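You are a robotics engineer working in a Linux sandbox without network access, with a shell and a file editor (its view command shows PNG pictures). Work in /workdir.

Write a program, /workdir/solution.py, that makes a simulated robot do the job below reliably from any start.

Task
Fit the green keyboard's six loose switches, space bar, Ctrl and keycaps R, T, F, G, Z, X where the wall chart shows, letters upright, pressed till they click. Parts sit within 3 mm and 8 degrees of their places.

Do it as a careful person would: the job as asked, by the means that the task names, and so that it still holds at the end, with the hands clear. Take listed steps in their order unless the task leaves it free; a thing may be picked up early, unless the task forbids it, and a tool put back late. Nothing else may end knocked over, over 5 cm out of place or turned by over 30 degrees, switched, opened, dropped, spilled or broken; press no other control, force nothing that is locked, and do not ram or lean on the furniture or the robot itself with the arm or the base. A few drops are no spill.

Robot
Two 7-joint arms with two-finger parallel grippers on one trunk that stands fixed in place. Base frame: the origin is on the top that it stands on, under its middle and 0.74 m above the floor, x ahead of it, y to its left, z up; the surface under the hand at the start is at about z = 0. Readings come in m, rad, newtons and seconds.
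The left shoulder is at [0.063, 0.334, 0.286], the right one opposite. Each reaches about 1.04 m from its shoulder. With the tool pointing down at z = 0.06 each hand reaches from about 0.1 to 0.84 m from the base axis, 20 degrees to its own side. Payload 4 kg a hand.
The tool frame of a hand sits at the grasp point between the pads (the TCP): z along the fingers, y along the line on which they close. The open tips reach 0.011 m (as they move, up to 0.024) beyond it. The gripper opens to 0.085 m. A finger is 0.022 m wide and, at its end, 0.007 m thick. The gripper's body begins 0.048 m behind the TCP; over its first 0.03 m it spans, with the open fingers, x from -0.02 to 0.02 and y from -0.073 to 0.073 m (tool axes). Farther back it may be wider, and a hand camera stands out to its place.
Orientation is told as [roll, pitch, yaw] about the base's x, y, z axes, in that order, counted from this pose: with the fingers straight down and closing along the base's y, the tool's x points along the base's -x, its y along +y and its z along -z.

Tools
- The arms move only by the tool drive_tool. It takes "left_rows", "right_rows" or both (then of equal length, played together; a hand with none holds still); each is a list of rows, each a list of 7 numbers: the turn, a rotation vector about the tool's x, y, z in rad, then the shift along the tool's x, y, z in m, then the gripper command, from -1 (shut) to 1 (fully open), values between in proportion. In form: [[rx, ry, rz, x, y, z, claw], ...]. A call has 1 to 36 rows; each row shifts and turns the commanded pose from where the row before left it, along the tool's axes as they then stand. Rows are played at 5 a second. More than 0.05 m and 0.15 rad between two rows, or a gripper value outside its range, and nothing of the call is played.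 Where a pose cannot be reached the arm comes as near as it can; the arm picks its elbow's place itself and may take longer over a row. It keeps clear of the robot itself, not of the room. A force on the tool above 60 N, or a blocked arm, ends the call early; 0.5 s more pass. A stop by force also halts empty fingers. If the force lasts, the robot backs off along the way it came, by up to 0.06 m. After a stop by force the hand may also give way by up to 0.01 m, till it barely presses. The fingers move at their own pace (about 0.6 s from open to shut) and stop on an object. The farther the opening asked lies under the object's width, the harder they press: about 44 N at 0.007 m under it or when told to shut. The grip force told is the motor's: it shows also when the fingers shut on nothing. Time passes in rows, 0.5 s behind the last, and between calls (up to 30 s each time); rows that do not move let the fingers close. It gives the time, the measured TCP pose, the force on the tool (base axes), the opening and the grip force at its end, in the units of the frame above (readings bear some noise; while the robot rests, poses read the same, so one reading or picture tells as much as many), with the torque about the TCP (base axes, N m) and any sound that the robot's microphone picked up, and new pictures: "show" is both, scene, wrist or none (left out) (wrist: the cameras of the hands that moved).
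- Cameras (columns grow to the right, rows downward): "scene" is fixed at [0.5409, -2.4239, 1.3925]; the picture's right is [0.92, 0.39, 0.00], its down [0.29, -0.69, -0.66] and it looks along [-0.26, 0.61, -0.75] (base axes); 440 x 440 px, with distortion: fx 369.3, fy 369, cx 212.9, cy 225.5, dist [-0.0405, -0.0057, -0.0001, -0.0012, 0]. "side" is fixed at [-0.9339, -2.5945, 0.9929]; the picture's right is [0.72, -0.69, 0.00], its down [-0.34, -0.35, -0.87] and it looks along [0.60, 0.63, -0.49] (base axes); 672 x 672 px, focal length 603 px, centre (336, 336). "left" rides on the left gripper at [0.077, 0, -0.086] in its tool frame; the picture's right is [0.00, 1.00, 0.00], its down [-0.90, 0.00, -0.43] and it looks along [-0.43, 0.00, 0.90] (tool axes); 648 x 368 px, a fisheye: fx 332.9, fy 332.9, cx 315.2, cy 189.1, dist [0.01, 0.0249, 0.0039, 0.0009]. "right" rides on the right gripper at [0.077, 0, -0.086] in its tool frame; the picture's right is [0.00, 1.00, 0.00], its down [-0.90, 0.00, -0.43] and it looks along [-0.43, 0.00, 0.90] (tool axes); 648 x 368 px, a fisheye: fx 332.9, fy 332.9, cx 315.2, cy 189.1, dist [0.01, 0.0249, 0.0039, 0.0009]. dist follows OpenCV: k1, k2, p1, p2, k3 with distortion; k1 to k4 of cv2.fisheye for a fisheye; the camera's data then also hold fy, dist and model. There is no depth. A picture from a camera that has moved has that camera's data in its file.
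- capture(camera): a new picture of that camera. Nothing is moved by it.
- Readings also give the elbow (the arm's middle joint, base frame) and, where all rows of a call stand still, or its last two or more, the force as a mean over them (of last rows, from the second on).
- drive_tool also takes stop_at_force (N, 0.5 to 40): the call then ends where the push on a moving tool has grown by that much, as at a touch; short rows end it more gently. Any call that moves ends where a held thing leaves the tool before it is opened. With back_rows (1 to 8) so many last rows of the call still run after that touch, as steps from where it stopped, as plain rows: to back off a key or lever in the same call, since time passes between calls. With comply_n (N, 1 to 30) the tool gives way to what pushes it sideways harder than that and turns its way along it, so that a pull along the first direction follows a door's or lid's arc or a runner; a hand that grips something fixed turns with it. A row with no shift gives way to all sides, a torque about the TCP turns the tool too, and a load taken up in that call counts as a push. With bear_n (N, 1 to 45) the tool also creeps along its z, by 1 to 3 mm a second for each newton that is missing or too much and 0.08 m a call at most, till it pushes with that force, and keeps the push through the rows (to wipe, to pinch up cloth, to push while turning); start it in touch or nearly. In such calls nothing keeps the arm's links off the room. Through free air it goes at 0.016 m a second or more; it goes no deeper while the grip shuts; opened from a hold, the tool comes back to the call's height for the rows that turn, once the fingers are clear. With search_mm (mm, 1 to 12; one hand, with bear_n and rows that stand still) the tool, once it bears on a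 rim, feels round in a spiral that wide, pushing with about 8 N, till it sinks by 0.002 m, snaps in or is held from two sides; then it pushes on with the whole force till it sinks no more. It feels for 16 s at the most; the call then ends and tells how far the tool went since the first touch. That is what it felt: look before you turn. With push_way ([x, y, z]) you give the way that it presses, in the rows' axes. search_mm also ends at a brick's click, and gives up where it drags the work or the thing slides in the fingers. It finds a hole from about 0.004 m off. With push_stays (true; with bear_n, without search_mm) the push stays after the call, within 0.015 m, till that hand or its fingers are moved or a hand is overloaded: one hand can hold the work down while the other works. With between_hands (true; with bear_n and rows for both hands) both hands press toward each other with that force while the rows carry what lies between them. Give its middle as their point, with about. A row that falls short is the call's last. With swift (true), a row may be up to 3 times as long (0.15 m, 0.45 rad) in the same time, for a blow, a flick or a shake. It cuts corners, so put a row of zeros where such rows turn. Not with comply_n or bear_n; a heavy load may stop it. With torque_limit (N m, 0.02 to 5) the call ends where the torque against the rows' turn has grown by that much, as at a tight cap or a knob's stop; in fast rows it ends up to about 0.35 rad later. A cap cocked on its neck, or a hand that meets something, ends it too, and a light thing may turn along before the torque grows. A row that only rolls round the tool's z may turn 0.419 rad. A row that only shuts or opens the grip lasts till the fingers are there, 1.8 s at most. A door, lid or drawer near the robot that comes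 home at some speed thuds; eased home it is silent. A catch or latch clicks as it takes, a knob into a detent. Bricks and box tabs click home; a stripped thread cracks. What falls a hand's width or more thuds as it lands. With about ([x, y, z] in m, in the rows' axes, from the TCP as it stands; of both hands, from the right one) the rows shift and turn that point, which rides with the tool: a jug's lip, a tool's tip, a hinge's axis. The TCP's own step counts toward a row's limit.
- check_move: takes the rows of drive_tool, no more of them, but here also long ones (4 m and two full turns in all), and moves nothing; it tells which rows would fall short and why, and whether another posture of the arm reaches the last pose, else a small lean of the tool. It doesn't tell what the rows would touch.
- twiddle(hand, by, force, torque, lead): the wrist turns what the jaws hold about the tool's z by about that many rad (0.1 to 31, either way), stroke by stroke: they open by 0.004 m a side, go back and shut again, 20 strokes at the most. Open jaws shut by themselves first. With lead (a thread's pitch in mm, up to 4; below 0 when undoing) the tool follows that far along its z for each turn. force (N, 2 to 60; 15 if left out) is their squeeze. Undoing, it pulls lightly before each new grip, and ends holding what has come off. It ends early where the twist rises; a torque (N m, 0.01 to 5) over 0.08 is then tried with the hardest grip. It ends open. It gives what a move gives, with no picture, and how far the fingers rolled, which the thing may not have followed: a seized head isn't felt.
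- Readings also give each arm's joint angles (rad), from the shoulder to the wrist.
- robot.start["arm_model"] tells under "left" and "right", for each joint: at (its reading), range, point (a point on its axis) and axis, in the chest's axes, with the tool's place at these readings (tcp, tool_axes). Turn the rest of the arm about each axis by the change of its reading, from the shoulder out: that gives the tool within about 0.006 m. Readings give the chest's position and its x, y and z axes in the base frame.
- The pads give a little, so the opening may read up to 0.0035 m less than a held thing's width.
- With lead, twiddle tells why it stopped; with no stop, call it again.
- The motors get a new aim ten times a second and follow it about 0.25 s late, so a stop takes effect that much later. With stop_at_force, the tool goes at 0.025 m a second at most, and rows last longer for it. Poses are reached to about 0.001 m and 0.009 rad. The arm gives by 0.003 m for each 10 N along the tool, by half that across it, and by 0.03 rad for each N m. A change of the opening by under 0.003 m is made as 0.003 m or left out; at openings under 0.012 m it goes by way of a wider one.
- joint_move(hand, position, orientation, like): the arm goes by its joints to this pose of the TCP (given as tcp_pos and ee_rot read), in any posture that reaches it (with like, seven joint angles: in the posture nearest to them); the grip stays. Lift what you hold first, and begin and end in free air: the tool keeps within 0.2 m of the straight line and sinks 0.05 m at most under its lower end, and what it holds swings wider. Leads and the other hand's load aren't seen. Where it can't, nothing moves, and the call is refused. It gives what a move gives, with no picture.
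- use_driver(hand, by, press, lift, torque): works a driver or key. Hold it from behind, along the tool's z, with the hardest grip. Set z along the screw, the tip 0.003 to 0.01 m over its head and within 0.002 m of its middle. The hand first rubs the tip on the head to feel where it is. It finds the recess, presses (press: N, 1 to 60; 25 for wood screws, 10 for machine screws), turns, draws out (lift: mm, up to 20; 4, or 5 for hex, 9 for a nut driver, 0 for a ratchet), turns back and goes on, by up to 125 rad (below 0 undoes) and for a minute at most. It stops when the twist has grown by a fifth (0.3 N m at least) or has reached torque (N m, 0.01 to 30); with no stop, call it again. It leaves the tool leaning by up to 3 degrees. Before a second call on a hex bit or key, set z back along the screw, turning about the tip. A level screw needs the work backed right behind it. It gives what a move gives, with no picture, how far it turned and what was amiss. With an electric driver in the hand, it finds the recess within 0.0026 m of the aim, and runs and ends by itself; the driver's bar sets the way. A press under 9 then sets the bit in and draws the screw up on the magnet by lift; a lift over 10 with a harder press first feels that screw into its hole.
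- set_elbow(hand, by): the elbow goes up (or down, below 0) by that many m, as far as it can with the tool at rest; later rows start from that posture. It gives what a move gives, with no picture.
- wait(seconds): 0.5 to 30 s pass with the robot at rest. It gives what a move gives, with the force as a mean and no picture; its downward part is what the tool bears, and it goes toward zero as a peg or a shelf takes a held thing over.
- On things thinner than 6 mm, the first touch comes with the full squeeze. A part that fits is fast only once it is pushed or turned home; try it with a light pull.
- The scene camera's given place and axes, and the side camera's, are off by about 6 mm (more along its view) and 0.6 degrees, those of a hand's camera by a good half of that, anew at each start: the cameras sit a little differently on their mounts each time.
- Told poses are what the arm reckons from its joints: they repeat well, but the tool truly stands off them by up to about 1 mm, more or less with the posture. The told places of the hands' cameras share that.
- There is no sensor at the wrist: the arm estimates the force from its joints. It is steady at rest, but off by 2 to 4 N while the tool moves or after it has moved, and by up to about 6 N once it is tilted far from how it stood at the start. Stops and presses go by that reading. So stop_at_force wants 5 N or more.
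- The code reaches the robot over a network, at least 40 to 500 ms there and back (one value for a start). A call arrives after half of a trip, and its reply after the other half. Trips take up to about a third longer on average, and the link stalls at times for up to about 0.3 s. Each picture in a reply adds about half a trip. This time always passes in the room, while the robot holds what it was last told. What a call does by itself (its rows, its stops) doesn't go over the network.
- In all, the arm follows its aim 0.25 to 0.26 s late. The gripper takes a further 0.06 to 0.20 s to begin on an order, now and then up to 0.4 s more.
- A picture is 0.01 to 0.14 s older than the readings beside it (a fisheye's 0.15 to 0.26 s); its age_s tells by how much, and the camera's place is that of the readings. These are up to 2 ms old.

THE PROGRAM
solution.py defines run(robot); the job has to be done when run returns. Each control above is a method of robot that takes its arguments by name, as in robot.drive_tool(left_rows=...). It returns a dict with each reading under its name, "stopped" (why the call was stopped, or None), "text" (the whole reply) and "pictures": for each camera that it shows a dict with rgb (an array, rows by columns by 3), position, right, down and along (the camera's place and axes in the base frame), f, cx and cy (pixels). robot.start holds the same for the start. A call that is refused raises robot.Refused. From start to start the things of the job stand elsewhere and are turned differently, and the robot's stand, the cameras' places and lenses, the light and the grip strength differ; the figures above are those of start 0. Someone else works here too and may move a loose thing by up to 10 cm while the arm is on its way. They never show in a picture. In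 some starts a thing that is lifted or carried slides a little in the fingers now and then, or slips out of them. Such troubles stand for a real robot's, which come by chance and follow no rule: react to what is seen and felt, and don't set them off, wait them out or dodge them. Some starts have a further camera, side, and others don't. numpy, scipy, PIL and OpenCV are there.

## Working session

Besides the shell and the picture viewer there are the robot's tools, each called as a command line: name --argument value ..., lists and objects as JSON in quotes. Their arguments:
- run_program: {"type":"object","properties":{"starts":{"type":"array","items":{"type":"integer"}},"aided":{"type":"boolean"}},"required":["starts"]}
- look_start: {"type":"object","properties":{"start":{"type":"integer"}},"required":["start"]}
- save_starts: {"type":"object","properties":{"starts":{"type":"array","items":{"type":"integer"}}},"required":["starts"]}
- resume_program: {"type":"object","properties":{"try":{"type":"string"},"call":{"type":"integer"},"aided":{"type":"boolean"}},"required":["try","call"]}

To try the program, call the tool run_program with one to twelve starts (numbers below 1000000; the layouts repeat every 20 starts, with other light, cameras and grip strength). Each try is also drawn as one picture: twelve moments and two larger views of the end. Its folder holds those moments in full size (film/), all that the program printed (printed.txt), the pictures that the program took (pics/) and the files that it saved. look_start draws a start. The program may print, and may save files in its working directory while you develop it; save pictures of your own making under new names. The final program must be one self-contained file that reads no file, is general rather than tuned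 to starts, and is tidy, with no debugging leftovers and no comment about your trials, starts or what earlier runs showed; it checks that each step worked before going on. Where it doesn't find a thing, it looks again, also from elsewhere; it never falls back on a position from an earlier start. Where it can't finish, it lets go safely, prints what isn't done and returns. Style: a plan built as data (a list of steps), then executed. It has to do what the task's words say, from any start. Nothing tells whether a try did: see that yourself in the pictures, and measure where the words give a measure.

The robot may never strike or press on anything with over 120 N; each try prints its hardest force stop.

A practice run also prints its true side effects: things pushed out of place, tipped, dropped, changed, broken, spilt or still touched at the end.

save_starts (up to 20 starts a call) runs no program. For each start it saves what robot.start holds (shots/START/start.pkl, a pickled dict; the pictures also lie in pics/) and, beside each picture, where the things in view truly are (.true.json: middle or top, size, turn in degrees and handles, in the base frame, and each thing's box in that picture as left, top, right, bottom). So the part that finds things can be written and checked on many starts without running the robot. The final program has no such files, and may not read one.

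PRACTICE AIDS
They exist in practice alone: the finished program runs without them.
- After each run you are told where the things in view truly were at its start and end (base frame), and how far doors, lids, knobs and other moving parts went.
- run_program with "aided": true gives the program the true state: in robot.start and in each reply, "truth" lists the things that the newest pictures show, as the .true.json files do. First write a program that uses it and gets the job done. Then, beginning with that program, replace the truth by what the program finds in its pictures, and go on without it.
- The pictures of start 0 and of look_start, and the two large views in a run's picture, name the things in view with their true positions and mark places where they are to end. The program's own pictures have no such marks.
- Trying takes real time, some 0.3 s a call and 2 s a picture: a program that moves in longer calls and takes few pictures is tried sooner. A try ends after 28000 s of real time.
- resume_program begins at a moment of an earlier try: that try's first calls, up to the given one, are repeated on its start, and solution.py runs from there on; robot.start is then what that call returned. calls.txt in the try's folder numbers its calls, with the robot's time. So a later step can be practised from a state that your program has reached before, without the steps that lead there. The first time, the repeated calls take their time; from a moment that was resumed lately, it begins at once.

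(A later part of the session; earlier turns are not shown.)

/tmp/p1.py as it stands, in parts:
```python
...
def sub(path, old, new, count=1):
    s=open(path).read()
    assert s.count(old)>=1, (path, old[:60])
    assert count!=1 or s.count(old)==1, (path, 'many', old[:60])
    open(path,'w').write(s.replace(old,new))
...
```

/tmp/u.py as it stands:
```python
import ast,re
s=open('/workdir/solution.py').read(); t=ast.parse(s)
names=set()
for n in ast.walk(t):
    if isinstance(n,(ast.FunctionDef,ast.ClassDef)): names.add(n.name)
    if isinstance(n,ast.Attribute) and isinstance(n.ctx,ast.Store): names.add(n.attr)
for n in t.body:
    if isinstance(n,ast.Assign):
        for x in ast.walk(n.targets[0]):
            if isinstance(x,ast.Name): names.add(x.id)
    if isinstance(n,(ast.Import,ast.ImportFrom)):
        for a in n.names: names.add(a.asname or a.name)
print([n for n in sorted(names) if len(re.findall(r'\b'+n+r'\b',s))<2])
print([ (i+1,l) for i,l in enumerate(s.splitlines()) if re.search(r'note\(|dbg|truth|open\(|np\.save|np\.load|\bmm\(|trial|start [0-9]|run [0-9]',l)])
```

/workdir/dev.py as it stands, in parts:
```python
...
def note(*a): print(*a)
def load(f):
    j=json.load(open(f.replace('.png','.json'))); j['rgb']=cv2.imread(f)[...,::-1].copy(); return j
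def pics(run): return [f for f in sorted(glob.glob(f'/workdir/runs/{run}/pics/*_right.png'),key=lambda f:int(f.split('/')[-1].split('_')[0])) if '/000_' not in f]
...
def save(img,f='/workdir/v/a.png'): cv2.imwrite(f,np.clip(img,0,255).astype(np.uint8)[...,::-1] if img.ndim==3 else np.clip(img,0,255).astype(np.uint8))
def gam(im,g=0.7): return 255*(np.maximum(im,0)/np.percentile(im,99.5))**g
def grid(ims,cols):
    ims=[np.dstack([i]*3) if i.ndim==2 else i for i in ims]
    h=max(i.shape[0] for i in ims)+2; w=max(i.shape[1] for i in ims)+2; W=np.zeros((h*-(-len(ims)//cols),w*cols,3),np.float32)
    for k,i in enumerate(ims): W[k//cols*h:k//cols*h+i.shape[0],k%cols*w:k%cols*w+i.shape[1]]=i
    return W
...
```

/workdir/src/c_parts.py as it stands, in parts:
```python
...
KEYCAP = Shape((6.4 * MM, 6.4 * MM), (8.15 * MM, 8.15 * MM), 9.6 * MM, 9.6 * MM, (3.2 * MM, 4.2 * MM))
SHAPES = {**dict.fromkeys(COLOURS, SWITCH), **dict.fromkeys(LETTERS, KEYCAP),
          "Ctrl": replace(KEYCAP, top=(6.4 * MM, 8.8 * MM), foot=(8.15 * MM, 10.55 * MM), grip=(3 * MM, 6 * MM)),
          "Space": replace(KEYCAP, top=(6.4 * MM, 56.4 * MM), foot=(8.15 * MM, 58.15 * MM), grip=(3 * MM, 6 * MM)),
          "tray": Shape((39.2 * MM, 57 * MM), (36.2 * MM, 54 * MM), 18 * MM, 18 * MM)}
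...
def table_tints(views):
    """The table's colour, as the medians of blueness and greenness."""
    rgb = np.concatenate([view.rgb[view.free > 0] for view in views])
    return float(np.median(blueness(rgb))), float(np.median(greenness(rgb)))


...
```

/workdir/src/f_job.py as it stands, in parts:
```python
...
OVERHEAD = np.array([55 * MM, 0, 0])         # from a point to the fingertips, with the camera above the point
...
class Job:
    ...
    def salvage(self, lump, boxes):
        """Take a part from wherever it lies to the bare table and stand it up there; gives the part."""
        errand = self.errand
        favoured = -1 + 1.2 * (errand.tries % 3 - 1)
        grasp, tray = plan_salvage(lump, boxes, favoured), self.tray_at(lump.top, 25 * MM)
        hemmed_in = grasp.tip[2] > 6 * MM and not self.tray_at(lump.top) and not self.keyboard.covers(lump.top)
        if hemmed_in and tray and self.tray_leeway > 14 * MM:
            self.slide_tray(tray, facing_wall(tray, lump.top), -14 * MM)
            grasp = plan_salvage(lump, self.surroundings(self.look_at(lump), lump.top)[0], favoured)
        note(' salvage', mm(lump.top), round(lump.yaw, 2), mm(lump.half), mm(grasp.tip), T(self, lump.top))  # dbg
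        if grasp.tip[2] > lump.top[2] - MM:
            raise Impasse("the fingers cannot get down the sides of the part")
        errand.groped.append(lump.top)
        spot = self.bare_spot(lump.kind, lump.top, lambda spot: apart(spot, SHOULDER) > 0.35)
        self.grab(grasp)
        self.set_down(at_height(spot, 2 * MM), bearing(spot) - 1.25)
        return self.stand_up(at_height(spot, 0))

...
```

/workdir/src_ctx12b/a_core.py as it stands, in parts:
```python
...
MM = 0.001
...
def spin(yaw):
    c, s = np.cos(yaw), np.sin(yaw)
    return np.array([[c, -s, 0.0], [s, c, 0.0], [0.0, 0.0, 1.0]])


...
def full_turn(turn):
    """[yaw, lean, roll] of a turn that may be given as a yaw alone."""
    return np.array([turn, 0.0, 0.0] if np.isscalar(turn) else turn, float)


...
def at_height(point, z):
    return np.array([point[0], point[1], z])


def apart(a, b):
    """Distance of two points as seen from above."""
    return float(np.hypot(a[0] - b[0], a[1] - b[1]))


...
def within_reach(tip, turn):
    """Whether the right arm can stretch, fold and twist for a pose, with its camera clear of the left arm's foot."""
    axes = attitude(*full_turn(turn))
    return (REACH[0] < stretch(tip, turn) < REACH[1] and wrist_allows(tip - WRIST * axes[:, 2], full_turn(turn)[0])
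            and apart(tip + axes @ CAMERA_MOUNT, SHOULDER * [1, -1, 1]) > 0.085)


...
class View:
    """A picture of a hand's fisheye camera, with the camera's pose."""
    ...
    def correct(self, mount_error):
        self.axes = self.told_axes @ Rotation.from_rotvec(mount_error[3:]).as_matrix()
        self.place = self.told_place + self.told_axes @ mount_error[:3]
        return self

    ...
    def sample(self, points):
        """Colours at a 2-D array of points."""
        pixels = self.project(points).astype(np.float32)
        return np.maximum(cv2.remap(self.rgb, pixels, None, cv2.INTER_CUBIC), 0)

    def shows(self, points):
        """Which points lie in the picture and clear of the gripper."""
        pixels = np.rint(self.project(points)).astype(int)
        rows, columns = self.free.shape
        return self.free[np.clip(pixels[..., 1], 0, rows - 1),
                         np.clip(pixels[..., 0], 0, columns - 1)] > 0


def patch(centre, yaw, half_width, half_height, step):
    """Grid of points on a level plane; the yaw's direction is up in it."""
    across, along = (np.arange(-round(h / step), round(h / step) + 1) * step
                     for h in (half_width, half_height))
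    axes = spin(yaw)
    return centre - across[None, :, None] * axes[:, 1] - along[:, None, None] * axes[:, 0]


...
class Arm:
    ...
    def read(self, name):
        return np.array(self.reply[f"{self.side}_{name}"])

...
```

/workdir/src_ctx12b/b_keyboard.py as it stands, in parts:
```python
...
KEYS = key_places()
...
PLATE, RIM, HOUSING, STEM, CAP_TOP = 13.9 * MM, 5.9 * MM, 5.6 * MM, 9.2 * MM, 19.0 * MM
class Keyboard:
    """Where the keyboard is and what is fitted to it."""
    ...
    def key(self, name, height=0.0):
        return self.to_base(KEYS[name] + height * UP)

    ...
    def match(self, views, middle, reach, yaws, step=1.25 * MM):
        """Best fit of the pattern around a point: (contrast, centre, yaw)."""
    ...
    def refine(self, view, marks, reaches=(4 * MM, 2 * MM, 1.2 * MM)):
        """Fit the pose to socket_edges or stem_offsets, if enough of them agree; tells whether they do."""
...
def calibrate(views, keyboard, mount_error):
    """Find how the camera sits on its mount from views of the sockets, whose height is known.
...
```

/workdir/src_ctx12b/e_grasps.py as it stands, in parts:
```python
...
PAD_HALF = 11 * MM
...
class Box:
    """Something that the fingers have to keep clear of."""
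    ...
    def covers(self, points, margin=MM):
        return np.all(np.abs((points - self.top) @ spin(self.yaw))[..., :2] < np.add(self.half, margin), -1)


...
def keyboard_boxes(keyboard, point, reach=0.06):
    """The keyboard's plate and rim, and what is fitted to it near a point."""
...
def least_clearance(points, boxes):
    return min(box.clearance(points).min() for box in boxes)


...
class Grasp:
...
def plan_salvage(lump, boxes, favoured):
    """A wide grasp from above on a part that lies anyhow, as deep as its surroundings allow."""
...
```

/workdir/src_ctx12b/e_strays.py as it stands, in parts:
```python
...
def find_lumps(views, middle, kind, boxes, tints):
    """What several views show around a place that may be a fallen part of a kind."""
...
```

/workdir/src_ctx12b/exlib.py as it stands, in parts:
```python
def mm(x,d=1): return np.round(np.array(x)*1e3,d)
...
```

```bash
cd /workdir; cat > /tmp/v11.py <<'E'
from dev import *
ims=[]
for run,pt in (('033_start191',(0.217,0.193,0.03)),('033_start195',(0.254,0.062,0.033))):
    P=pics(run); pt=np.array(pt); V=[(i,View(load(f))) for i,f in enumerate(P)][-45:]
    print(run,len(P),[(i,int(P[i].split('/')[-1].split('_')[0]),mm(v.place,0).astype(int).tolist()) for i,v in V[:32]])
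    near=sorted(V,key=lambda x:np.linalg.norm(x[1].place-pt))[0][1]
    side=min((v for i,v in V if 0.035<apart(v.place,pt)<0.09 and v.shows(pt)),key=lambda v:np.linalg.norm(v.place-pt))
    for v in (near,side): ims.append(gam(v.sample(patch(pt,0.04,0.05,0.04,0.00016))))
save(grid(ims,2))
E
python /tmp/v11.py; wc -l runs/033_start19[15]/calls.txt
```

```text
033_start191 142 [(97, 670, [358, 266, 153]), (98, 690, [200, 240, 151]), (99, 691, [257, 219, 151]), (100, 692, [164, 229, 151]), (101, 702, [181, 217, 158]), (102, 716, [200, 191, 160]), (103, 717, [200, 191, 210]), (104, 718, [190, 120, 211]), (105, 719, [150, 146, 211]), (106, 720, [190, 176, 210]), (107, 721, [150, 206, 210]), (108, 722, [191, 236, 210]), (109, 723, [150, 261, 210]), (110, 724, [198, 192, 161]), (111, 726, [201, 192, 160]), (112, 727, [201, 190, 210]), (113, 728, [190, 120, 210]), (114, 729, [150, 145, 210]), (115, 730, [190, 176, 210]), (116, 731, [151, 205, 210]), (117, 732, [190, 235, 210]), (118, 733, [150, 261, 210]), (119, 734, [196, 192, 161]), (120, 737, [200, 191, 160]), (121, 738, [201, 191, 211]), (122, 739, [190, 121, 210]), (123, 740, [150, 146, 210]), (124, 741, [190, 175, 210]), (125, 742, [150, 206, 210]), (126, 743, [190, 236, 210]), (127, 744, [150, 261, 210]), (128, 745, [197, 193, 160])]
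033_start195 177 [(132, 1332, [234, 64, 210]), (133, 1333, [223, -6, 210]), (134, 1334, [183, 19, 210]), (135, 1335, [224, 49, 210]), (136, 1336, [183, 80, 210]), (137, 1337, [224, 109, 210]), (138, 1338, [183, 134, 210]), (139, 1339, [234, 62, 161]), (140, 1341, [233, 64, 210]), (141, 1342, [223, -6, 210]), (142, 1343, [183, 19, 210]), (143, 1344, [223, 49, 210]), (144, 1345, [183, 79, 210]), (145, 1346, [223, 109, 210]), (146, 1347, [183, 134, 210]), (147, 1348, [234, 63, 160]), (148, 1350, [233, 64, 211]), (149, 1351, [223, -5, 210]), (150, 1352, [183, 19, 210]), (151, 1354, [224, 50, 210]), (152, 1355, [183, 80, 210]), (153, 1356, [224, 110, 210]), (154, 1357, [183, 134, 210]), (155, 1358, [233, 64, 160]), (156, 1360, [233, 64, 210]), (157, 1361, [224, -5, 210]), (158, 1362, [183, 20, 210]), (159, 1363, [223, 50, 210]), (160, 1364, [183, 80, 210]), (161, 1365, [224, 110, 210]), (162, 1366, [183, 135, 210]), (163, 1367, [233, 62, 160])]
  702 runs/033_start191/calls.txt
 1315 runs/033_start195/calls.txt
 2017 total
```

View /workdir/v/a.png

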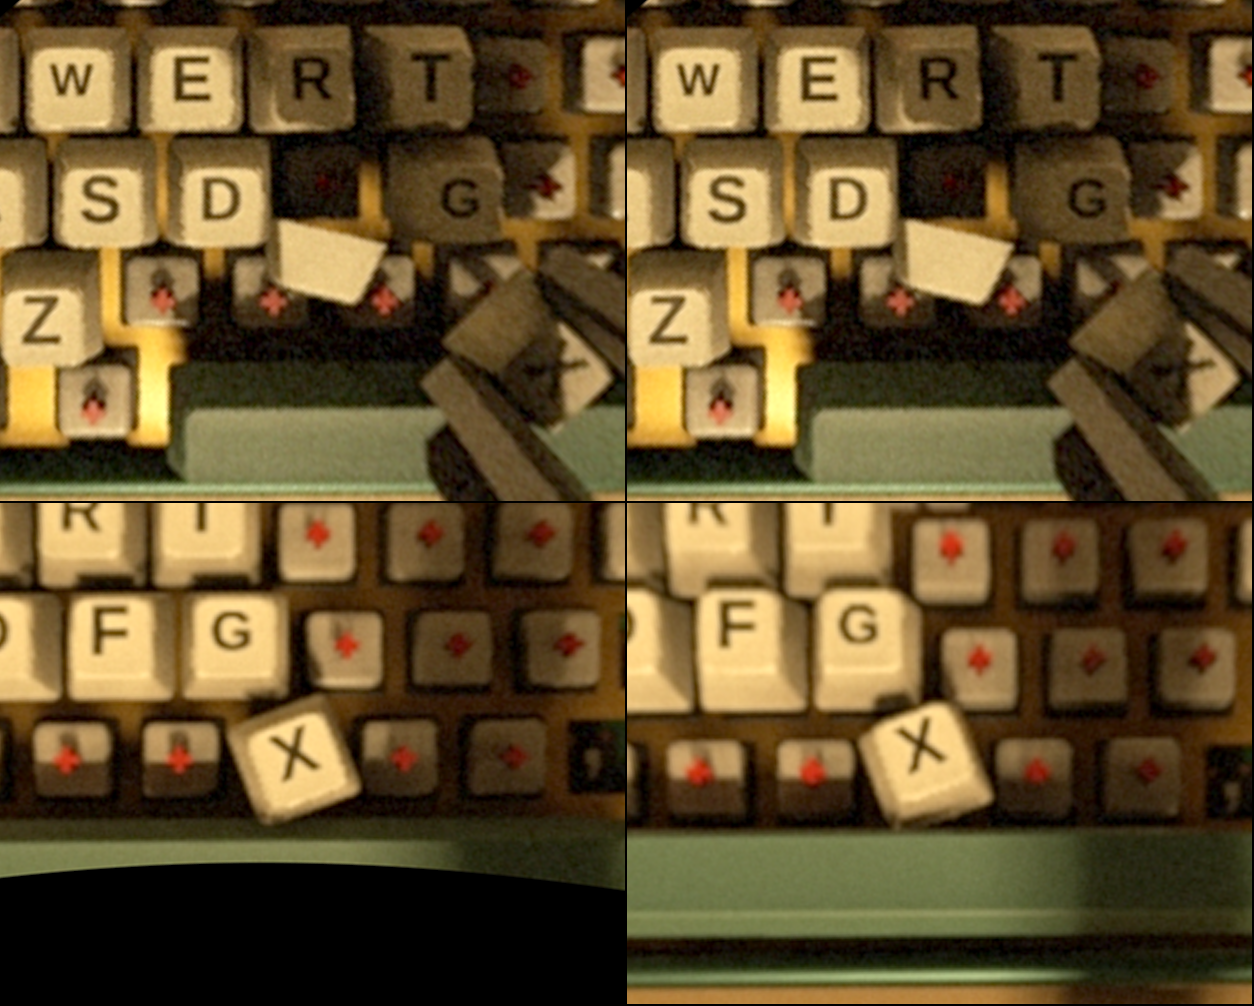

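```bash
cd /workdir; cat > /tmp/e16.py <<'E'
exec(open('/tmp/p1.py').read())
open('src/e_grasps.py','a').write('''

def plan_in_gaps(lump, keyboard, favoured):
    """A grasp on a part among the keycaps, in the gaps that their sloping sides leave; None if there is no room."""
    tops = [Box(keyboard.key(name, CAP_TOP), keyboard.yaw, SHAPES.get(name, KEYCAP).top) for name in keyboard.caps]
    middle, options = at_height(lump.top, keyboard.centre[2] + CAP_TOP - 4.5 * MM), []
    for yaw in keyboard.yaw - np.arange(4) * np.pi / 2:
        width = 2 * np.abs([np.sin(yaw - lump.yaw), np.cos(yaw - lump.yaw)]) @ lump.half
        if width > 34 * MM or not within_reach(lump.top, yaw):
            continue
        for spare, offset, side in product(np.array([2, 6, 10]) * MM, np.arange(-12, 12.5, 0.5) * MM, (0, -1, 1)):
            tip = middle + spin(yaw) @ [offset, side * spare / 2, 0]
            room = least_clearance(patch(tip, yaw, (width + spare) / 2 + 7.3 * MM, PAD_HALF, MM), tops)
            cost = 0.4 * abs(offset) + 0.25 * abs(side) * spare + 0.5 * MM * abs(yaw - favoured)
            if room > 0.9 * MM:
                merit = 2 * min(room, 2.5 * MM) + 0.2 * spare - cost
                options.append((merit, Grasp(tip, full_turn(yaw), lump.top, width, width + spare)))
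    return max(options, key=lambda option: option[0], default=(0, None))[1]
''')
sub('src/f_job.py','''        note(' salvage',''','''        if self.keyboard.covers(lump.top) and grasp.tip[2] > lump.top[2] - 3 * MM:
            grasps = filter(None, (grasp, plan_in_gaps(lump, self.keyboard, favoured)))
            grasp = min(grasps, key=lambda option: option.tip[2])
        note(' salvage',''')
E
python /tmp/e16.py; cat > /tmp/v12.py <<'E'
from dev import *
import time
from multiprocessing import Pool
def work(a):
    run,home,scans,caps,kind=a; out=[]
    P=pics(run); kb=Keyboard(); kb.yaw=0.04; kb.centre=at_height(np.array([*home,0])-spin(kb.yaw)@KEYS['Home'],PLATE)
    V=[View(load(f)) for f in P[5:11]]
    e=max((-np.eye(6)[2]*s*MM for s in range(-12,13,4)),key=lambda e:kb.match([V[0].correct(e)],kb.centre,0.02,[kb.yaw])[0])
    e=calibrate([v.correct(e) for v in V],kb,e); tints=table_tints([View(load(f)) for f in P[1:5]])
    kb.sockets-={'0','-','=','Back','O','Home'}; kb.caps|=set(caps)
    S=[View(load(f),e) for f in P[scans:scans+7]]; mid=S[0].tip-OVERHEAD
    v=View(load(P[scans+7]),e); _,kb.centre,_=kb.match([v],kb.centre,0.008,[kb.yaw]); kb.refine(v,kb.stem_offsets)
    boxes=keyboard_boxes(kb,mid,0.16)
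    l=max(find_lumps(S,mid,kind,boxes,tints),key=lambda l:l.score)
    old=plan_salvage(l,boxes,-1)
    im=np.ascontiguousarray(gam(v.sample(patch(l.top,0,0.045,0.04,0.00016))))
    for fav,col in ((-2.2,(255,0,0)),(-1,(0,255,255)),(0.2,(255,0,255))):
        t=time.time(); g=plan_in_gaps(l,kb,fav)
        out.append((run,mm(l.top),round(l.yaw,2),round(l.score,2),'old z',mm(old.tip[2]),'new',g and (mm(g.tip),np.degrees(g.turn[0]).round(),mm(g.opening)),round(time.time()-t,1)))
        for s in (-1,1) if g else ():
            q=np.array([[x,s*(g.opening/2+o),0] for x,o in ((-PAD_HALF,0),(PAD_HALF,0),(PAD_HALF,7.3*MM),(-PAD_HALF,7.3*MM))])@spin(g.turn[0]).T+g.tip-l.top
            cv2.polylines(im,[np.int32(np.array(im.shape[1::-1])/2-q[:,1::-1]/0.00016)],True,col,2)
    return out,im
R=Pool(2).map(work,[('033_start191',(0.27,-0.003),121,['Space','Ctrl',*'RTGZX'],'F'),('033_start195',(0.319,-0.101),148,['Space','Ctrl',*'RTFGZ'],'X')])
for o,_ in R:
    for x in o: print(*x)
save(grid([im for _,im in R],2))
E
python /tmp/v12.py
```

```text
033_start191 [221.2 191.9  31.5] 1.47 0.61 old z 34.1 new None 1.2
033_start191 [221.2 191.9  31.5] 1.47 0.61 old z 34.1 new None 1.2
033_start191 [221.2 191.9  31.5] 1.47 0.61 old z 34.1 new None 1.2
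033_start195 [253.9  62.6  33. ] 0.28 0.66 old z 34.1 new (array([254.4,  62.7,  28.4]), np.float64(-177.0), np.float64(29.7)) 1.2
033_start195 [253.9  62.6  33. ] 0.28 0.66 old z 34.1 new (array([254.4,  62.7,  28.4]), np.float64(3.0), np.float64(29.7)) 1.2
033_start195 [253.9  62.6  33. ] 0.28 0.66 old z 34.1 new (array([254.4,  62.7,  28.4]), np.float64(3.0), np.float64(29.7)) 1.2
```

View /workdir/v/a.png

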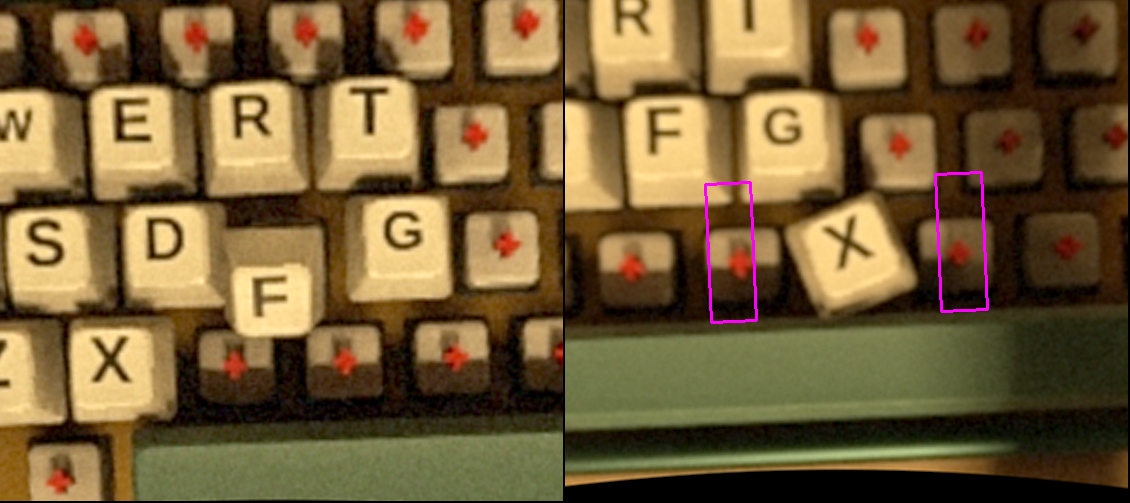

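```bash
cd /workdir && md5sum solution.py src_ctx12b/final_solution.txt && diff -r src src_ctx12b | head -150; cat /tmp/v12.py
```

```text
2a0e81242a018764bf297f6fb4cdf37d  solution.py
2a0e81242a018764bf297f6fb4cdf37d  src_ctx12b/final_solution.txt
diff -r src/e_grasps.py src_ctx12b/e_grasps.py
193,210d192
< 
< 
< def plan_in_gaps(lump, keyboard, favoured):
<     """A grasp on a part among the keycaps, in the gaps that their sloping sides leave; None if there is no room."""
<     tops = [Box(keyboard.key(name, CAP_TOP), keyboard.yaw, SHAPES.get(name, KEYCAP).top) for name in keyboard.caps]
<     middle, options = at_height(lump.top, keyboard.centre[2] + CAP_TOP - 4.5 * MM), []
<     for yaw in keyboard.yaw - np.arange(4) * np.pi / 2:
<         width = 2 * np.abs([np.sin(yaw - lump.yaw), np.cos(yaw - lump.yaw)]) @ lump.half
<         if width > 34 * MM or not within_reach(lump.top, yaw):
<             continue
<         for spare, offset, side in product(np.array([2, 6, 10]) * MM, np.arange(-12, 12.5, 0.5) * MM, (0, -1, 1)):
<             tip = middle + spin(yaw) @ [offset, side * spare / 2, 0]
<             room = least_clearance(patch(tip, yaw, (width + spare) / 2 + 7.3 * MM, PAD_HALF, MM), tops)
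<             cost = 0.4 * abs(offset) + 0.25 * abs(side) * spare + 0.5 * MM * abs(yaw - favoured)
<             if room > 0.9 * MM:
<                 merit = 2 * min(room, 2.5 * MM) + 0.2 * spare - cost
<                 options.append((merit, Grasp(tip, full_turn(yaw), lump.top, width, width + spare)))
<     return max(options, key=lambda option: option[0], default=(0, None))[1]
diff -r src/f_job.py src_ctx12b/f_job.py
568,570d567
<         if self.keyboard.covers(lump.top) and grasp.tip[2] > lump.top[2] - 3 * MM:
<             grasps = filter(None, (grasp, plan_in_gaps(lump, self.keyboard, favoured)))
<             grasp = min(grasps, key=lambda option: option.tip[2])
Only in src_ctx12b: final_solution.txt
from dev import *
import time
from multiprocessing import Pool
def work(a):
    run,home,scans,caps,kind=a; out=[]
    P=pics(run); kb=Keyboard(); kb.yaw=0.04; kb.centre=at_height(np.array([*home,0])-spin(kb.yaw)@KEYS['Home'],PLATE)
    V=[View(load(f)) for f in P[5:11]]
    e=max((-np.eye(6)[2]*s*MM for s in range(-12,13,4)),key=lambda e:kb.match([V[0].correct(e)],kb.centre,0.02,[kb.yaw])[0])
    e=calibrate([v.correct(e) for v in V],kb,e); tints=table_tints([View(load(f)) for f in P[1:5]])
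    kb.sockets-={'0','-','=','Back','O','Home'}; kb.caps|=set(caps)
    S=[View(load(f),e) for f in P[scans:scans+7]]; mid=S[0].tip-OVERHEAD
    v=View(load(P[scans+7]),e); _,kb.centre,_=kb.match([v],kb.centre,0.008,[kb.yaw]); kb.refine(v,kb.stem_offsets)
    boxes=keyboard_boxes(kb,mid,0.16)
    l=max(find_lumps(S,mid,kind,boxes,tints),key=lambda l:l.score)
    old=plan_salvage(l,boxes,-1)
    im=np.ascontiguousarray(gam(v.sample(patch(l.top,0,0.045,0.04,0.00016))))
    for fav,col in ((-2.2,(255,0,0)),(-1,(0,255,255)),(0.2,(255,0,255))):
        t=time.time(); g=plan_in_gaps(l,kb,fav)
        out.append((run,mm(l.top),round(l.yaw,2),round(l.score,2),'old z',mm(old.tip[2]),'new',g and (mm(g.tip),np.degrees(g.turn[0]).round(),mm(g.opening)),round(time.time()-t,1)))
        for s in (-1,1) if g else ():
            q=np.array([[x,s*(g.opening/2+o),0] for x,o in ((-PAD_HALF,0),(PAD_HALF,0),(PAD_HALF,7.3*MM),(-PAD_HALF,7.3*MM))])@spin(g.turn[0]).T+g.tip-l.top
            cv2.polylines(im,[np.int32(np.array(im.shape[1::-1])/2-q[:,1::-1]/0.00016)],True,col,2)
    return out,im
R=Pool(2).map(work,[('033_start191',(0.27,-0.003),121,['Space','Ctrl',*'RTGZX'],'F'),('033_start195',(0.319,-0.101),148,['Space','Ctrl',*'RTFGZ'],'X')])
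for o,_ in R:
    for x in o: print(*x)
save(grid([im for _,im in R],2))
```

```bash
cd /workdir && sed -n 535,625p src/f_job.py; sed -n 120,212p src/e_grasps.py; grep -n "def save" -A5 dev.py
```

```text
                lump.score *= 0.75 ** sum(apart(lump.top, other) < 8 * MM for other in errand.groped)
                lumps += [lump] * (lump.score > 0.16)
            lumps.sort(key=likelihood)
            note(' lumps', mm(place, 0), [(mm(lump.top, 0).tolist(), round(lump.score, 2)) for lump in lumps[::-1][:4]], STRAYS(self))  # dbg
            while lumps and (likelihood(lumps[-1]) > 0.3 or place is places[-1]):
                lump = lumps.pop()
                lumps = [other for other in lumps if apart(other.top, lump.top) > lump.half[1]]
                part = self.recover(lump)
                self.note_part(part)
                if part.kind == errand.kind:
                    self.lost_at.pop(errand.kind, None)
                    return
                errand.place = None

    def recover(self, lump):
        """See to it that a lump stands upright off the keyboard; gives the part that it is."""
        view = self.look_at(lump)
        boxes, _ = self.surroundings(view, lump.top)
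        part = None
        if not self.keyboard.covers(lump.top, 5 * MM) and self.errand.tries % 4 < 3:
            floor = TRAY_FLOOR if self.tray_at(lump.top) else 0
            part = self.upright_part(view, replace(lump, top=at_height(lump.top, floor + SHAPES[lump.kind].height)))
        return part or self.salvage(lump, boxes)

    def salvage(self, lump, boxes):
        """Take a part from wherever it lies to the bare table and stand it up there; gives the part."""
        errand = self.errand
        favoured = -1 + 1.2 * (errand.tries % 3 - 1)
        grasp, tray = plan_salvage(lump, boxes, favoured), self.tray_at(lump.top, 25 * MM)
        hemmed_in = grasp.tip[2] > 6 * MM and not self.tray_at(lump.top) and not self.keyboard.covers(lump.top)
        if hemmed_in and tray and self.tray_leeway > 14 * MM:
            self.slide_tray(tray, facing_wall(tray, lump.top), -14 * MM)
            grasp = plan_salvage(lump, self.surroundings(self.look_at(lump), lump.top)[0], favoured)
        if self.keyboard.covers(lump.top) and grasp.tip[2] > lump.top[2] - 3 * MM:
            grasps = filter(None, (grasp, plan_in_gaps(lump, self.keyboard, favoured)))
            grasp = min(grasps, key=lambda option: option.tip[2])
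        note(' salvage', mm(lump.top), round(lump.yaw, 2), mm(lump.half), mm(grasp.tip), T(self, lump.top))  # dbg
        if grasp.tip[2] > lump.top[2] - MM:
            raise Impasse("the fingers cannot get down the sides of the part")
        errand.groped.append(lump.top)
        spot = self.bare_spot(lump.kind, lump.top, lambda spot: apart(spot, SHOULDER) > 0.35)
        self.grab(grasp)
        self.set_down(at_height(spot, 2 * MM), bearing(spot) - 1.25)
        return self.stand_up(at_height(spot, 0))

    def free_hand(self):
        """After a trouble: put back what the jaws still hold, and raise them."""
        arm, grasp, errand = self.arm, self.taken_at, self.errand
        try:
            if grasp and arm.grips():
                self.set_down(grasp.tip, grasp.turn)
                errand.place = grasp.top
        finally:
            if self.taken_at:
                errand.place, self.taken_at = arm.tip, None
                errand.placed = errand.kind not in COLOURS and apart(arm.tip, self.keyboard.key(errand.key)) < 10 * MM
            if arm.opening > 7 * MM and (arm.grips() or arm.tip[2] < SAFE_HEIGHT - 10 * MM):
                arm.jaws(arm.opening + 5 * MM)
            arm.move(at_height(arm.aim, max(arm.aim[2], SAFE_HEIGHT)), step=0.01, rest=0)

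    # ------------------------------------------------------------ fitting

    def sight_keyboard(self, key, offset, turn):
        """Go to a pose near a key, given in the keyboard's frame, and measure the keyboard from there."""
        arm, keyboard = self.arm, self.keyboard
        marks = keyboard.socket_edges if key in self.chart else keyboard.stem_offsets
        for second_look in (False, True):
            tip = keyboard.to_base(KEYS[key] + offset)
            view = arm.look(arm.travel(tip, keyboard.yaw + turn, tip[2]))
            score, centre, _ = keyboard.match([view], keyboard.centre, 0.11, [keyboard.yaw])
            if apart(centre, keyboard.centre) < 1.25 * PITCH:      # up close, it looks much the same one key farther
                score_here, here, _ = keyboard.match([view], keyboard.centre, 5 * MM, [keyboard.yaw])
                centre = here if score_here > 0.88 * score else centre
            before = keyboard.centre  # dbg
            unmoved = score > 0.1 and apart(centre, keyboard.centre) < 5 * MM
            if unmoved and (keyboard.refine(view, marks) or second_look):
                note('  kb', round(score, 2), mm(keyboard.centre - before)[:2])  # dbg
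                return view
            note('  kb lost', round(score, 2), mm(centre - before))  # dbg
            view = arm.look(arm.travel(keyboard.to_base(np.array([0.03, 0, 0.18])), keyboard.yaw))
            keyboard.refine(self.find_keyboard([view]), keyboard.socket_edges)
        raise Trouble("the keyboard cannot be measured")

    def measure_hold(self, view):
        """Where a view shows the part in the jaws, and how far it falls short of showing it well."""
        hold = self.hold
        if not self.arm.grips():
            raise Trouble(f"the {hold.kind} has left the jaws")
        part = Part(hold.kind, view.tip + view.tool_axes @ hold.top, view.yaw + hold.yaw)
        if hold.kind in COLOURS:
            part, enough = fit_outline(view, part, paleness, (3 * MM, MM, MM)), 0.93
    """The best grasp on an upright part from straight above; each yaw comes with a cost."""
    options = []
    for (yaw, cost), depth, offset in product(yaws, SHAPES[part.kind].grip, np.array([0, 2.5, -2.5, 5, -5]) * MM):
        grasp = rolled_grasp(part, yaw, 0.0, depth, offset)
        room = min(grasp.clearance(boxes), 1.2 * MM)
        options.append((room > ENOUGH_ROOM, (4 * room + 0.8 * depth - 0.15 * abs(offset)) / MM - cost, grasp))
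    return max(options, key=lambda option: option[:2])[2]


def plan_drag(part, yaws, boxes, square):
    """How to cage a part by its top edges and draw it off a wall, turning it to the yaw `square`.

    Gives the grasp on the way in and the deeper one that then has room; None if there is no such way.
    """
    def room(grasp, most=1.2 * MM):
        return min(grasp.clearance(boxes), most) / MM

    turn, options = wrap(square - part.yaw, np.pi / 2), []
    for (yaw, cost), side in product(yaws, (-1, 1)):
        fit, roll, offset = max(
            (4 * room(rolled_grasp(part, yaw, roll, CAGE_DEPTH, offset)) - 0.25 * abs(offset) / MM - 3 * abs(roll),
             roll, offset) for roll in side * np.array([0, 0.07, 0.12, 0.17]) for offset in np.arange(-4, 5) * 2.5 * MM)
        entry = rolled_grasp(part, yaw, roll, CAGE_DEPTH, offset)
        for way in np.arange(15) * MM:
            moved = replace(part, top=part.top - side * way * spin(yaw + turn)[:, 1], yaw=part.yaw + turn)
            if room(entry) < -0.5 or way and body_clearance(moved, boxes) < 0:
                break
            for depth in SHAPES[part.kind].grip:
                grasp = rolled_grasp(moved, yaw + turn, 0.0, depth, np.clip(offset, -5 * MM, 5 * MM))
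                grasp.opening = entry.opening - 3 * MM
                if grasp.clearance(boxes) > ENOUGH_ROOM + 0.4 * MM:
                    merit = fit + 2 * room(grasp, 3 * MM) + (0.8 * depth - 0.05 * way) / MM - 0.5 * cost
                    options.append((merit, (entry, grasp)))
    return max(options, key=lambda option: option[0], default=(0, None))[1]


def leaned_tip(point, yaw, lean):
    """Where the fingertips go to take a part off the table with the hand leaning about the closing line."""
    side = np.sign(lean)
    corner = at_height(point, 1.8 * MM) + side * 4 * MM * spin(yaw)[:, 0]
    return corner + side * PAD_HALF * attitude(yaw, lean)[:, 0]


def plan_fetch(part, least_lean):
    """The least leaning grasp that the arm can reach on a part very near its shoulder or very far from it."""
    quarters = (1, 3) if part.kind == "Space" else range(4)
    yaws = [wrap(part.yaw + quarter * np.pi / 2) - turns for quarter in quarters for turns in (0, 2 * np.pi)]
    for lean, yaw in product(sorted(np.linspace(*LEANS, 28), key=abs), yaws):
        tip, turn, width = leaned_tip(part.top, yaw, lean), np.array([yaw, lean, 0]), width_across(part, yaw)
        if least_lean < abs(lean) and within_reach(tip, turn):
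            return Grasp(tip, turn, part.top, width, width + 12 * MM)
    raise Trouble(f"the {part.kind} is out of reach")


def plan_salvage(lump, boxes, favoured):
    """A wide grasp from above on a part that lies anyhow, as deep as its surroundings allow."""
    options = []
    for askew in np.arange(-5 * np.pi / 2, np.pi, np.pi / 12):
        yaw, width = lump.yaw + askew, 2 * np.abs([np.sin(askew), np.cos(askew)]) @ lump.half
        if width > 34 * MM or not within_reach(lump.top, yaw):
            continue
        cost = 5 * MM * abs(wrap(askew, np.pi / 2)) + 0.5 * MM * abs(yaw - favoured)
        for spare, offset in product(np.array([6, 10, 16]) * MM, np.arange(-9, 10, 3) * MM):
            middle, half = lump.top + offset * spin(yaw)[:, 0], (width + spare) / 2
            swept = patch(middle, yaw, half + FINGER[:, 0].max(), PAD_HALF, MM)
            out = np.abs((swept - middle) @ spin(yaw)[:, 1])
            under = ground(swept, boxes) - np.where(out > half + 7.3 * MM, 6 * MM, 0)
            lowest = under[out > width / 2 - 2 * MM].max() + 1.2 * MM
            merit = min(lump.top[2] - lowest, 8 * MM) + 0.2 * spare - 0.25 * abs(offset) - cost
            options.append((merit, Grasp(at_height(middle, lowest), full_turn(yaw), lump.top, width, width + spare)))
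    if not options:
        raise Trouble("the part lies out of reach")
    return max(options, key=lambda option: option[0])[1]


def plan_in_gaps(lump, keyboard, favoured):
    """A grasp on a part among the keycaps, in the gaps that their sloping sides leave; None if there is no room."""
    tops = [Box(keyboard.key(name, CAP_TOP), keyboard.yaw, SHAPES.get(name, KEYCAP).top) for name in keyboard.caps]
    middle, options = at_height(lump.top, keyboard.centre[2] + CAP_TOP - 4.5 * MM), []
    for yaw in keyboard.yaw - np.arange(4) * np.pi / 2:
        width = 2 * np.abs([np.sin(yaw - lump.yaw), np.cos(yaw - lump.yaw)]) @ lump.half
        if width > 34 * MM or not within_reach(lump.top, yaw):
            continue
        for spare, offset, side in product(np.array([2, 6, 10]) * MM, np.arange(-12, 12.5, 0.5) * MM, (0, -1, 1)):
            tip = middle + spin(yaw) @ [offset, side * spare / 2, 0]
            room = least_clearance(patch(tip, yaw, (width + spare) / 2 + 7.3 * MM, PAD_HALF, MM), tops)
            cost = 0.4 * abs(offset) + 0.25 * abs(side) * spare + 0.5 * MM * abs(yaw - favoured)
            if room > 0.9 * MM:
                merit = 2 * min(room, 2.5 * MM) + 0.2 * spare - cost
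                options.append((merit, Grasp(tip, full_turn(yaw), lump.top, width, width + spare)))
    return max(options, key=lambda option: option[0], default=(0, None))[1]
10:def save(img,f='/workdir/v/a.png'): cv2.imwrite(f,np.clip(img,0,255).astype(np.uint8)[...,::-1] if img.ndim==3 else np.clip(img,0,255).astype(np.uint8))
11-def gam(im,g=0.7): return 255*(np.maximum(im,0)/np.percentile(im,99.5))**g
12-def grid(ims,cols):
13-    ims=[np.dstack([i]*3) if i.ndim==2 else i for i in ims]
14-    h=max(i.shape[0] for i in ims)+2; w=max(i.shape[1] for i in ims)+2; W=np.zeros((h*-(-len(ims)//cols),w*cols,3),np.float32)
15-    for k,i in enumerate(ims): W[k//cols*h:k//cols*h+i.shape[0],k%cols*w:k%cols*w+i.shape[1]]=i
```

```bash
cd /workdir && python - <<'E'
p='src/e_grasps.py'
s=open(p).read()
old=s[s.index("        for spare, offset, side in product(np.array([2, 6, 10]) * MM"):s.index("            if room > 0.9 * MM:\n                merit = 2 * min(room, 2.5")]
new='''        for spare, offset, side in product(np.array([2, 6, 10]) * MM, np.arange(-24, 25) * MM / 2, np.arange(-6, 7) * MM):
            tip = middle + spin(yaw) @ [offset, side, 0]
            room = least_clearance(patch(tip, yaw, (width + spare) / 2 + 7.3 * MM, PAD_HALF, MM), tops)
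            cost = 0.4 * abs(offset) + 0.5 * abs(side) + 2 * max(abs(side) - spare / 2, 0) + 0.5 * MM * abs(yaw - favoured)
'''
s=s.replace(old,new)
open(p,'w').write(s)
E
sh mk.sh; grep -n "def grab" -A28 src/f_job.py; time python /tmp/v12.py
```

```text
388:    def grab(self, grasp, height=SAFE_HEIGHT):
389-        """Take hold of something whose place and width are only roughly known, and lift it a little."""
390-        arm = self.arm
391-        arm.set_jaws(grasp.opening)
392-        above = at_height(grasp.tip, max(grasp.tip[2], grasp.top[2]) + 10 * MM)
393-        arm.play(arm.travel(above, grasp.turn, max(height, above[2])), 0)
394-        arm.settle(above, tolerance=0.6 * MM)
395-        arm.feel_down(grasp.tip[2])
396-        held = arm.squeeze()
397-        note('  grab', mm(arm.tip - grasp.tip), np.degrees(grasp.turn).round(), mm(grasp.opening), mm(arm.opening), held)  # dbg
398-        if not held:
399-            raise Trouble("the jaws closed on nothing")
400-        self.taken_at, self.errand.lifted, self.errand.placed = replace(grasp, tip=arm.tip), True, False
401-        arm.move(arm.aim + 6 * MM * UP, step=4 * MM, rest=0)
402-
403-    def set_down(self, tip, turn, height=SAFE_HEIGHT):
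404-        """Let what the jaws hold down until it rests; `tip` is as low as the fingertips may go."""
405-        arm = self.arm
406-        above = at_height(tip, min(height, tip[2] + 16 * MM))
407-        arm.play(arm.travel(above, turn, height), 0)
408-        arm.settle(above, tolerance=0.6 * MM)
409-        arm.feel_down(tip[2])
410-        note('  down', mm(arm.tip - tip), arm.grips())  # dbg
411-        self.let_go(5 * MM)
412-
413-    def let_go(self, spare=4 * MM):
414-        self.errand.place, self.taken_at = self.arm.tip, None
415-        self.arm.jaws(self.arm.opening + spare)
416-        self.arm.move(self.arm.aim + 12 * MM * UP, step=5 * MM, rest=0)
033_start191 [221.2 191.9  31.5] 1.47 0.61 old z 34.1 new (array([216.2, 191.8,  28.4]), np.float64(-88.0), np.float64(20.4)) 5.6
033_start191 [221.2 191.9  31.5] 1.47 0.61 old z 34.1 new (array([216.2, 191.8,  28.4]), np.float64(-88.0), np.float64(20.4)) 5.6
033_start191 [221.2 191.9  31.5] 1.47 0.61 old z 34.1 new (array([216.2, 191.8,  28.4]), np.float64(-88.0), np.float64(20.4)) 5.8
033_start195 [253.9  62.6  33. ] 0.28 0.66 old z 34.1 new (array([254.4,  62.7,  28.4]), np.float64(-177.0), np.float64(29.7)) 5.6
033_start195 [253.9  62.6  33. ] 0.28 0.66 old z 34.1 new (array([254.4,  62.7,  28.4]), np.float64(3.0), np.float64(29.7)) 5.5
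033_start195 [253.9  62.6  33. ] 0.28 0.66 old z 34.1 new (array([254.4,  62.7,  28.4]), np.float64(3.0), np.float64(29.7)) 5.7
real	0m30.747s
user	0m59.273s
sys	0m0.911s
```

View /workdir/v/a.png

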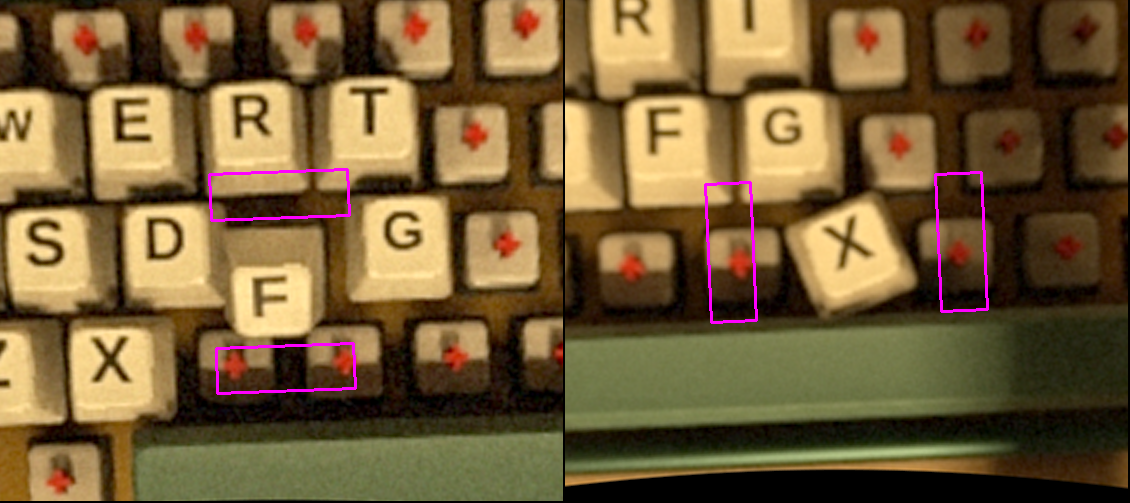

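```bash
cd /workdir && python - <<'E'
p='src/e_grasps.py'
s=open(p).read()
old=s[s.index("        for spare, offset, side in product(np.array([2, 6, 10]) * MM"):s.index("            if room > 0.9 * MM:\n                merit = 2 * min(room, 2.5")]
new='''        for spare, offset, side in product(np.array([2, 6, 10]) * MM, np.linspace(-12, 12, 49) * MM, np.arange(-6, 7) * MM):
            tip = middle + spin(yaw) @ [offset, side, 0]
            room = least_clearance(patch(tip, yaw, (width + spare) / 2 + 7.3 * MM, PAD_HALF, MM), tops)
            cost = 0.4 * abs(offset) + 0.5 * abs(side) + max(2 * abs(side) - spare, 0) + 0.5 * MM * abs(yaw - favoured)
'''
s=s.replace(old,new)
open(p,'w').write(s)
E
sh mk.sh; python /tmp/v12.py | cut -c1-170; sh mk.sh final; python chk.py | tail -1; python /tmp/u.py; awk '{ if (length($0)>m) m=length($0) } END {print m}' solution.py; awk '{ if (length($0)>m) m=length($0) } END {print m}' src_ctx12b/final_solution.txt; diff solution.py src_ctx12b/final_solution.txt; md5sum solution.py; rm -rf src_ctx13; cp -r src src_ctx13; cp solution.py src_ctx13/final_solution.txt
```

```text
033_start191 [221.2 191.9  31.5] 1.47 0.61 old z 34.1 new (array([216.2, 191.8,  28.4]), np.float64(-88.0), np.float64(20.4)) 5.2
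033_start191 [221.2 191.9  31.5] 1.47 0.61 old z 34.1 new (array([216.2, 191.8,  28.4]), np.float64(-88.0), np.float64(20.4)) 5.3
033_start191 [221.2 191.9  31.5] 1.47 0.61 old z 34.1 new (array([216.2, 191.8,  28.4]), np.float64(-88.0), np.float64(20.4)) 5.2
033_start195 [253.9  62.6  33. ] 0.28 0.66 old z 34.1 new (array([254.4,  62.7,  28.4]), np.float64(-177.0), np.float64(29.7)) 5.2
033_start195 [253.9  62.6  33. ] 0.28 0.66 old z 34.1 new (array([254.4,  62.7,  28.4]), np.float64(3.0), np.float64(29.7)) 5.3
033_start195 [253.9  62.6  33. ] 0.28 0.66 old z 34.1 new (array([254.4,  62.7,  28.4]), np.float64(3.0), np.float64(29.7)) 5.2
[1107] 2050
['__str__', 'run']
[]
124
120
1099,1116d1098
< def plan_in_gaps(lump, keyboard, favoured):
<     """A grasp on a part among the keycaps, in the gaps that their sloping sides leave; None if there is no room."""
<     tops = [Box(keyboard.key(name, CAP_TOP), keyboard.yaw, SHAPES.get(name, KEYCAP).top) for name in keyboard.caps]
<     middle, options = at_height(lump.top, keyboard.centre[2] + CAP_TOP - 4.5 * MM), []
<     for yaw in keyboard.yaw - np.arange(4) * np.pi / 2:
<         width = 2 * np.abs([np.sin(yaw - lump.yaw), np.cos(yaw - lump.yaw)]) @ lump.half
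<         if width > 34 * MM or not within_reach(lump.top, yaw):
<             continue
<         for spare, offset, side in product(np.array([2, 6, 10]) * MM, np.linspace(-12, 12, 49) * MM, np.arange(-6, 7) * MM):
<             tip = middle + spin(yaw) @ [offset, side, 0]
<             room = least_clearance(patch(tip, yaw, (width + spare) / 2 + 7.3 * MM, PAD_HALF, MM), tops)
<             cost = 0.4 * abs(offset) + 0.5 * abs(side) + max(2 * abs(side) - spare, 0) + 0.5 * MM * abs(yaw - favoured)
<             if room > 0.9 * MM:
<                 merit = 2 * min(room, 2.5 * MM) + 0.2 * spare - cost
<                 options.append((merit, Grasp(tip, full_turn(yaw), lump.top, width, width + spare)))
<     return max(options, key=lambda option: option[0], default=(0, None))[1]
< 
< 
1763,1765d1744
<         if self.keyboard.covers(lump.top) and grasp.tip[2] > lump.top[2] - 3 * MM:
<             grasps = filter(None, (grasp, plan_in_gaps(lump, self.keyboard, favoured)))
<             grasp = min(grasps, key=lambda option: option.tip[2])
f562003ef6d62033b96d8b4c44ecf609  solution.py
```

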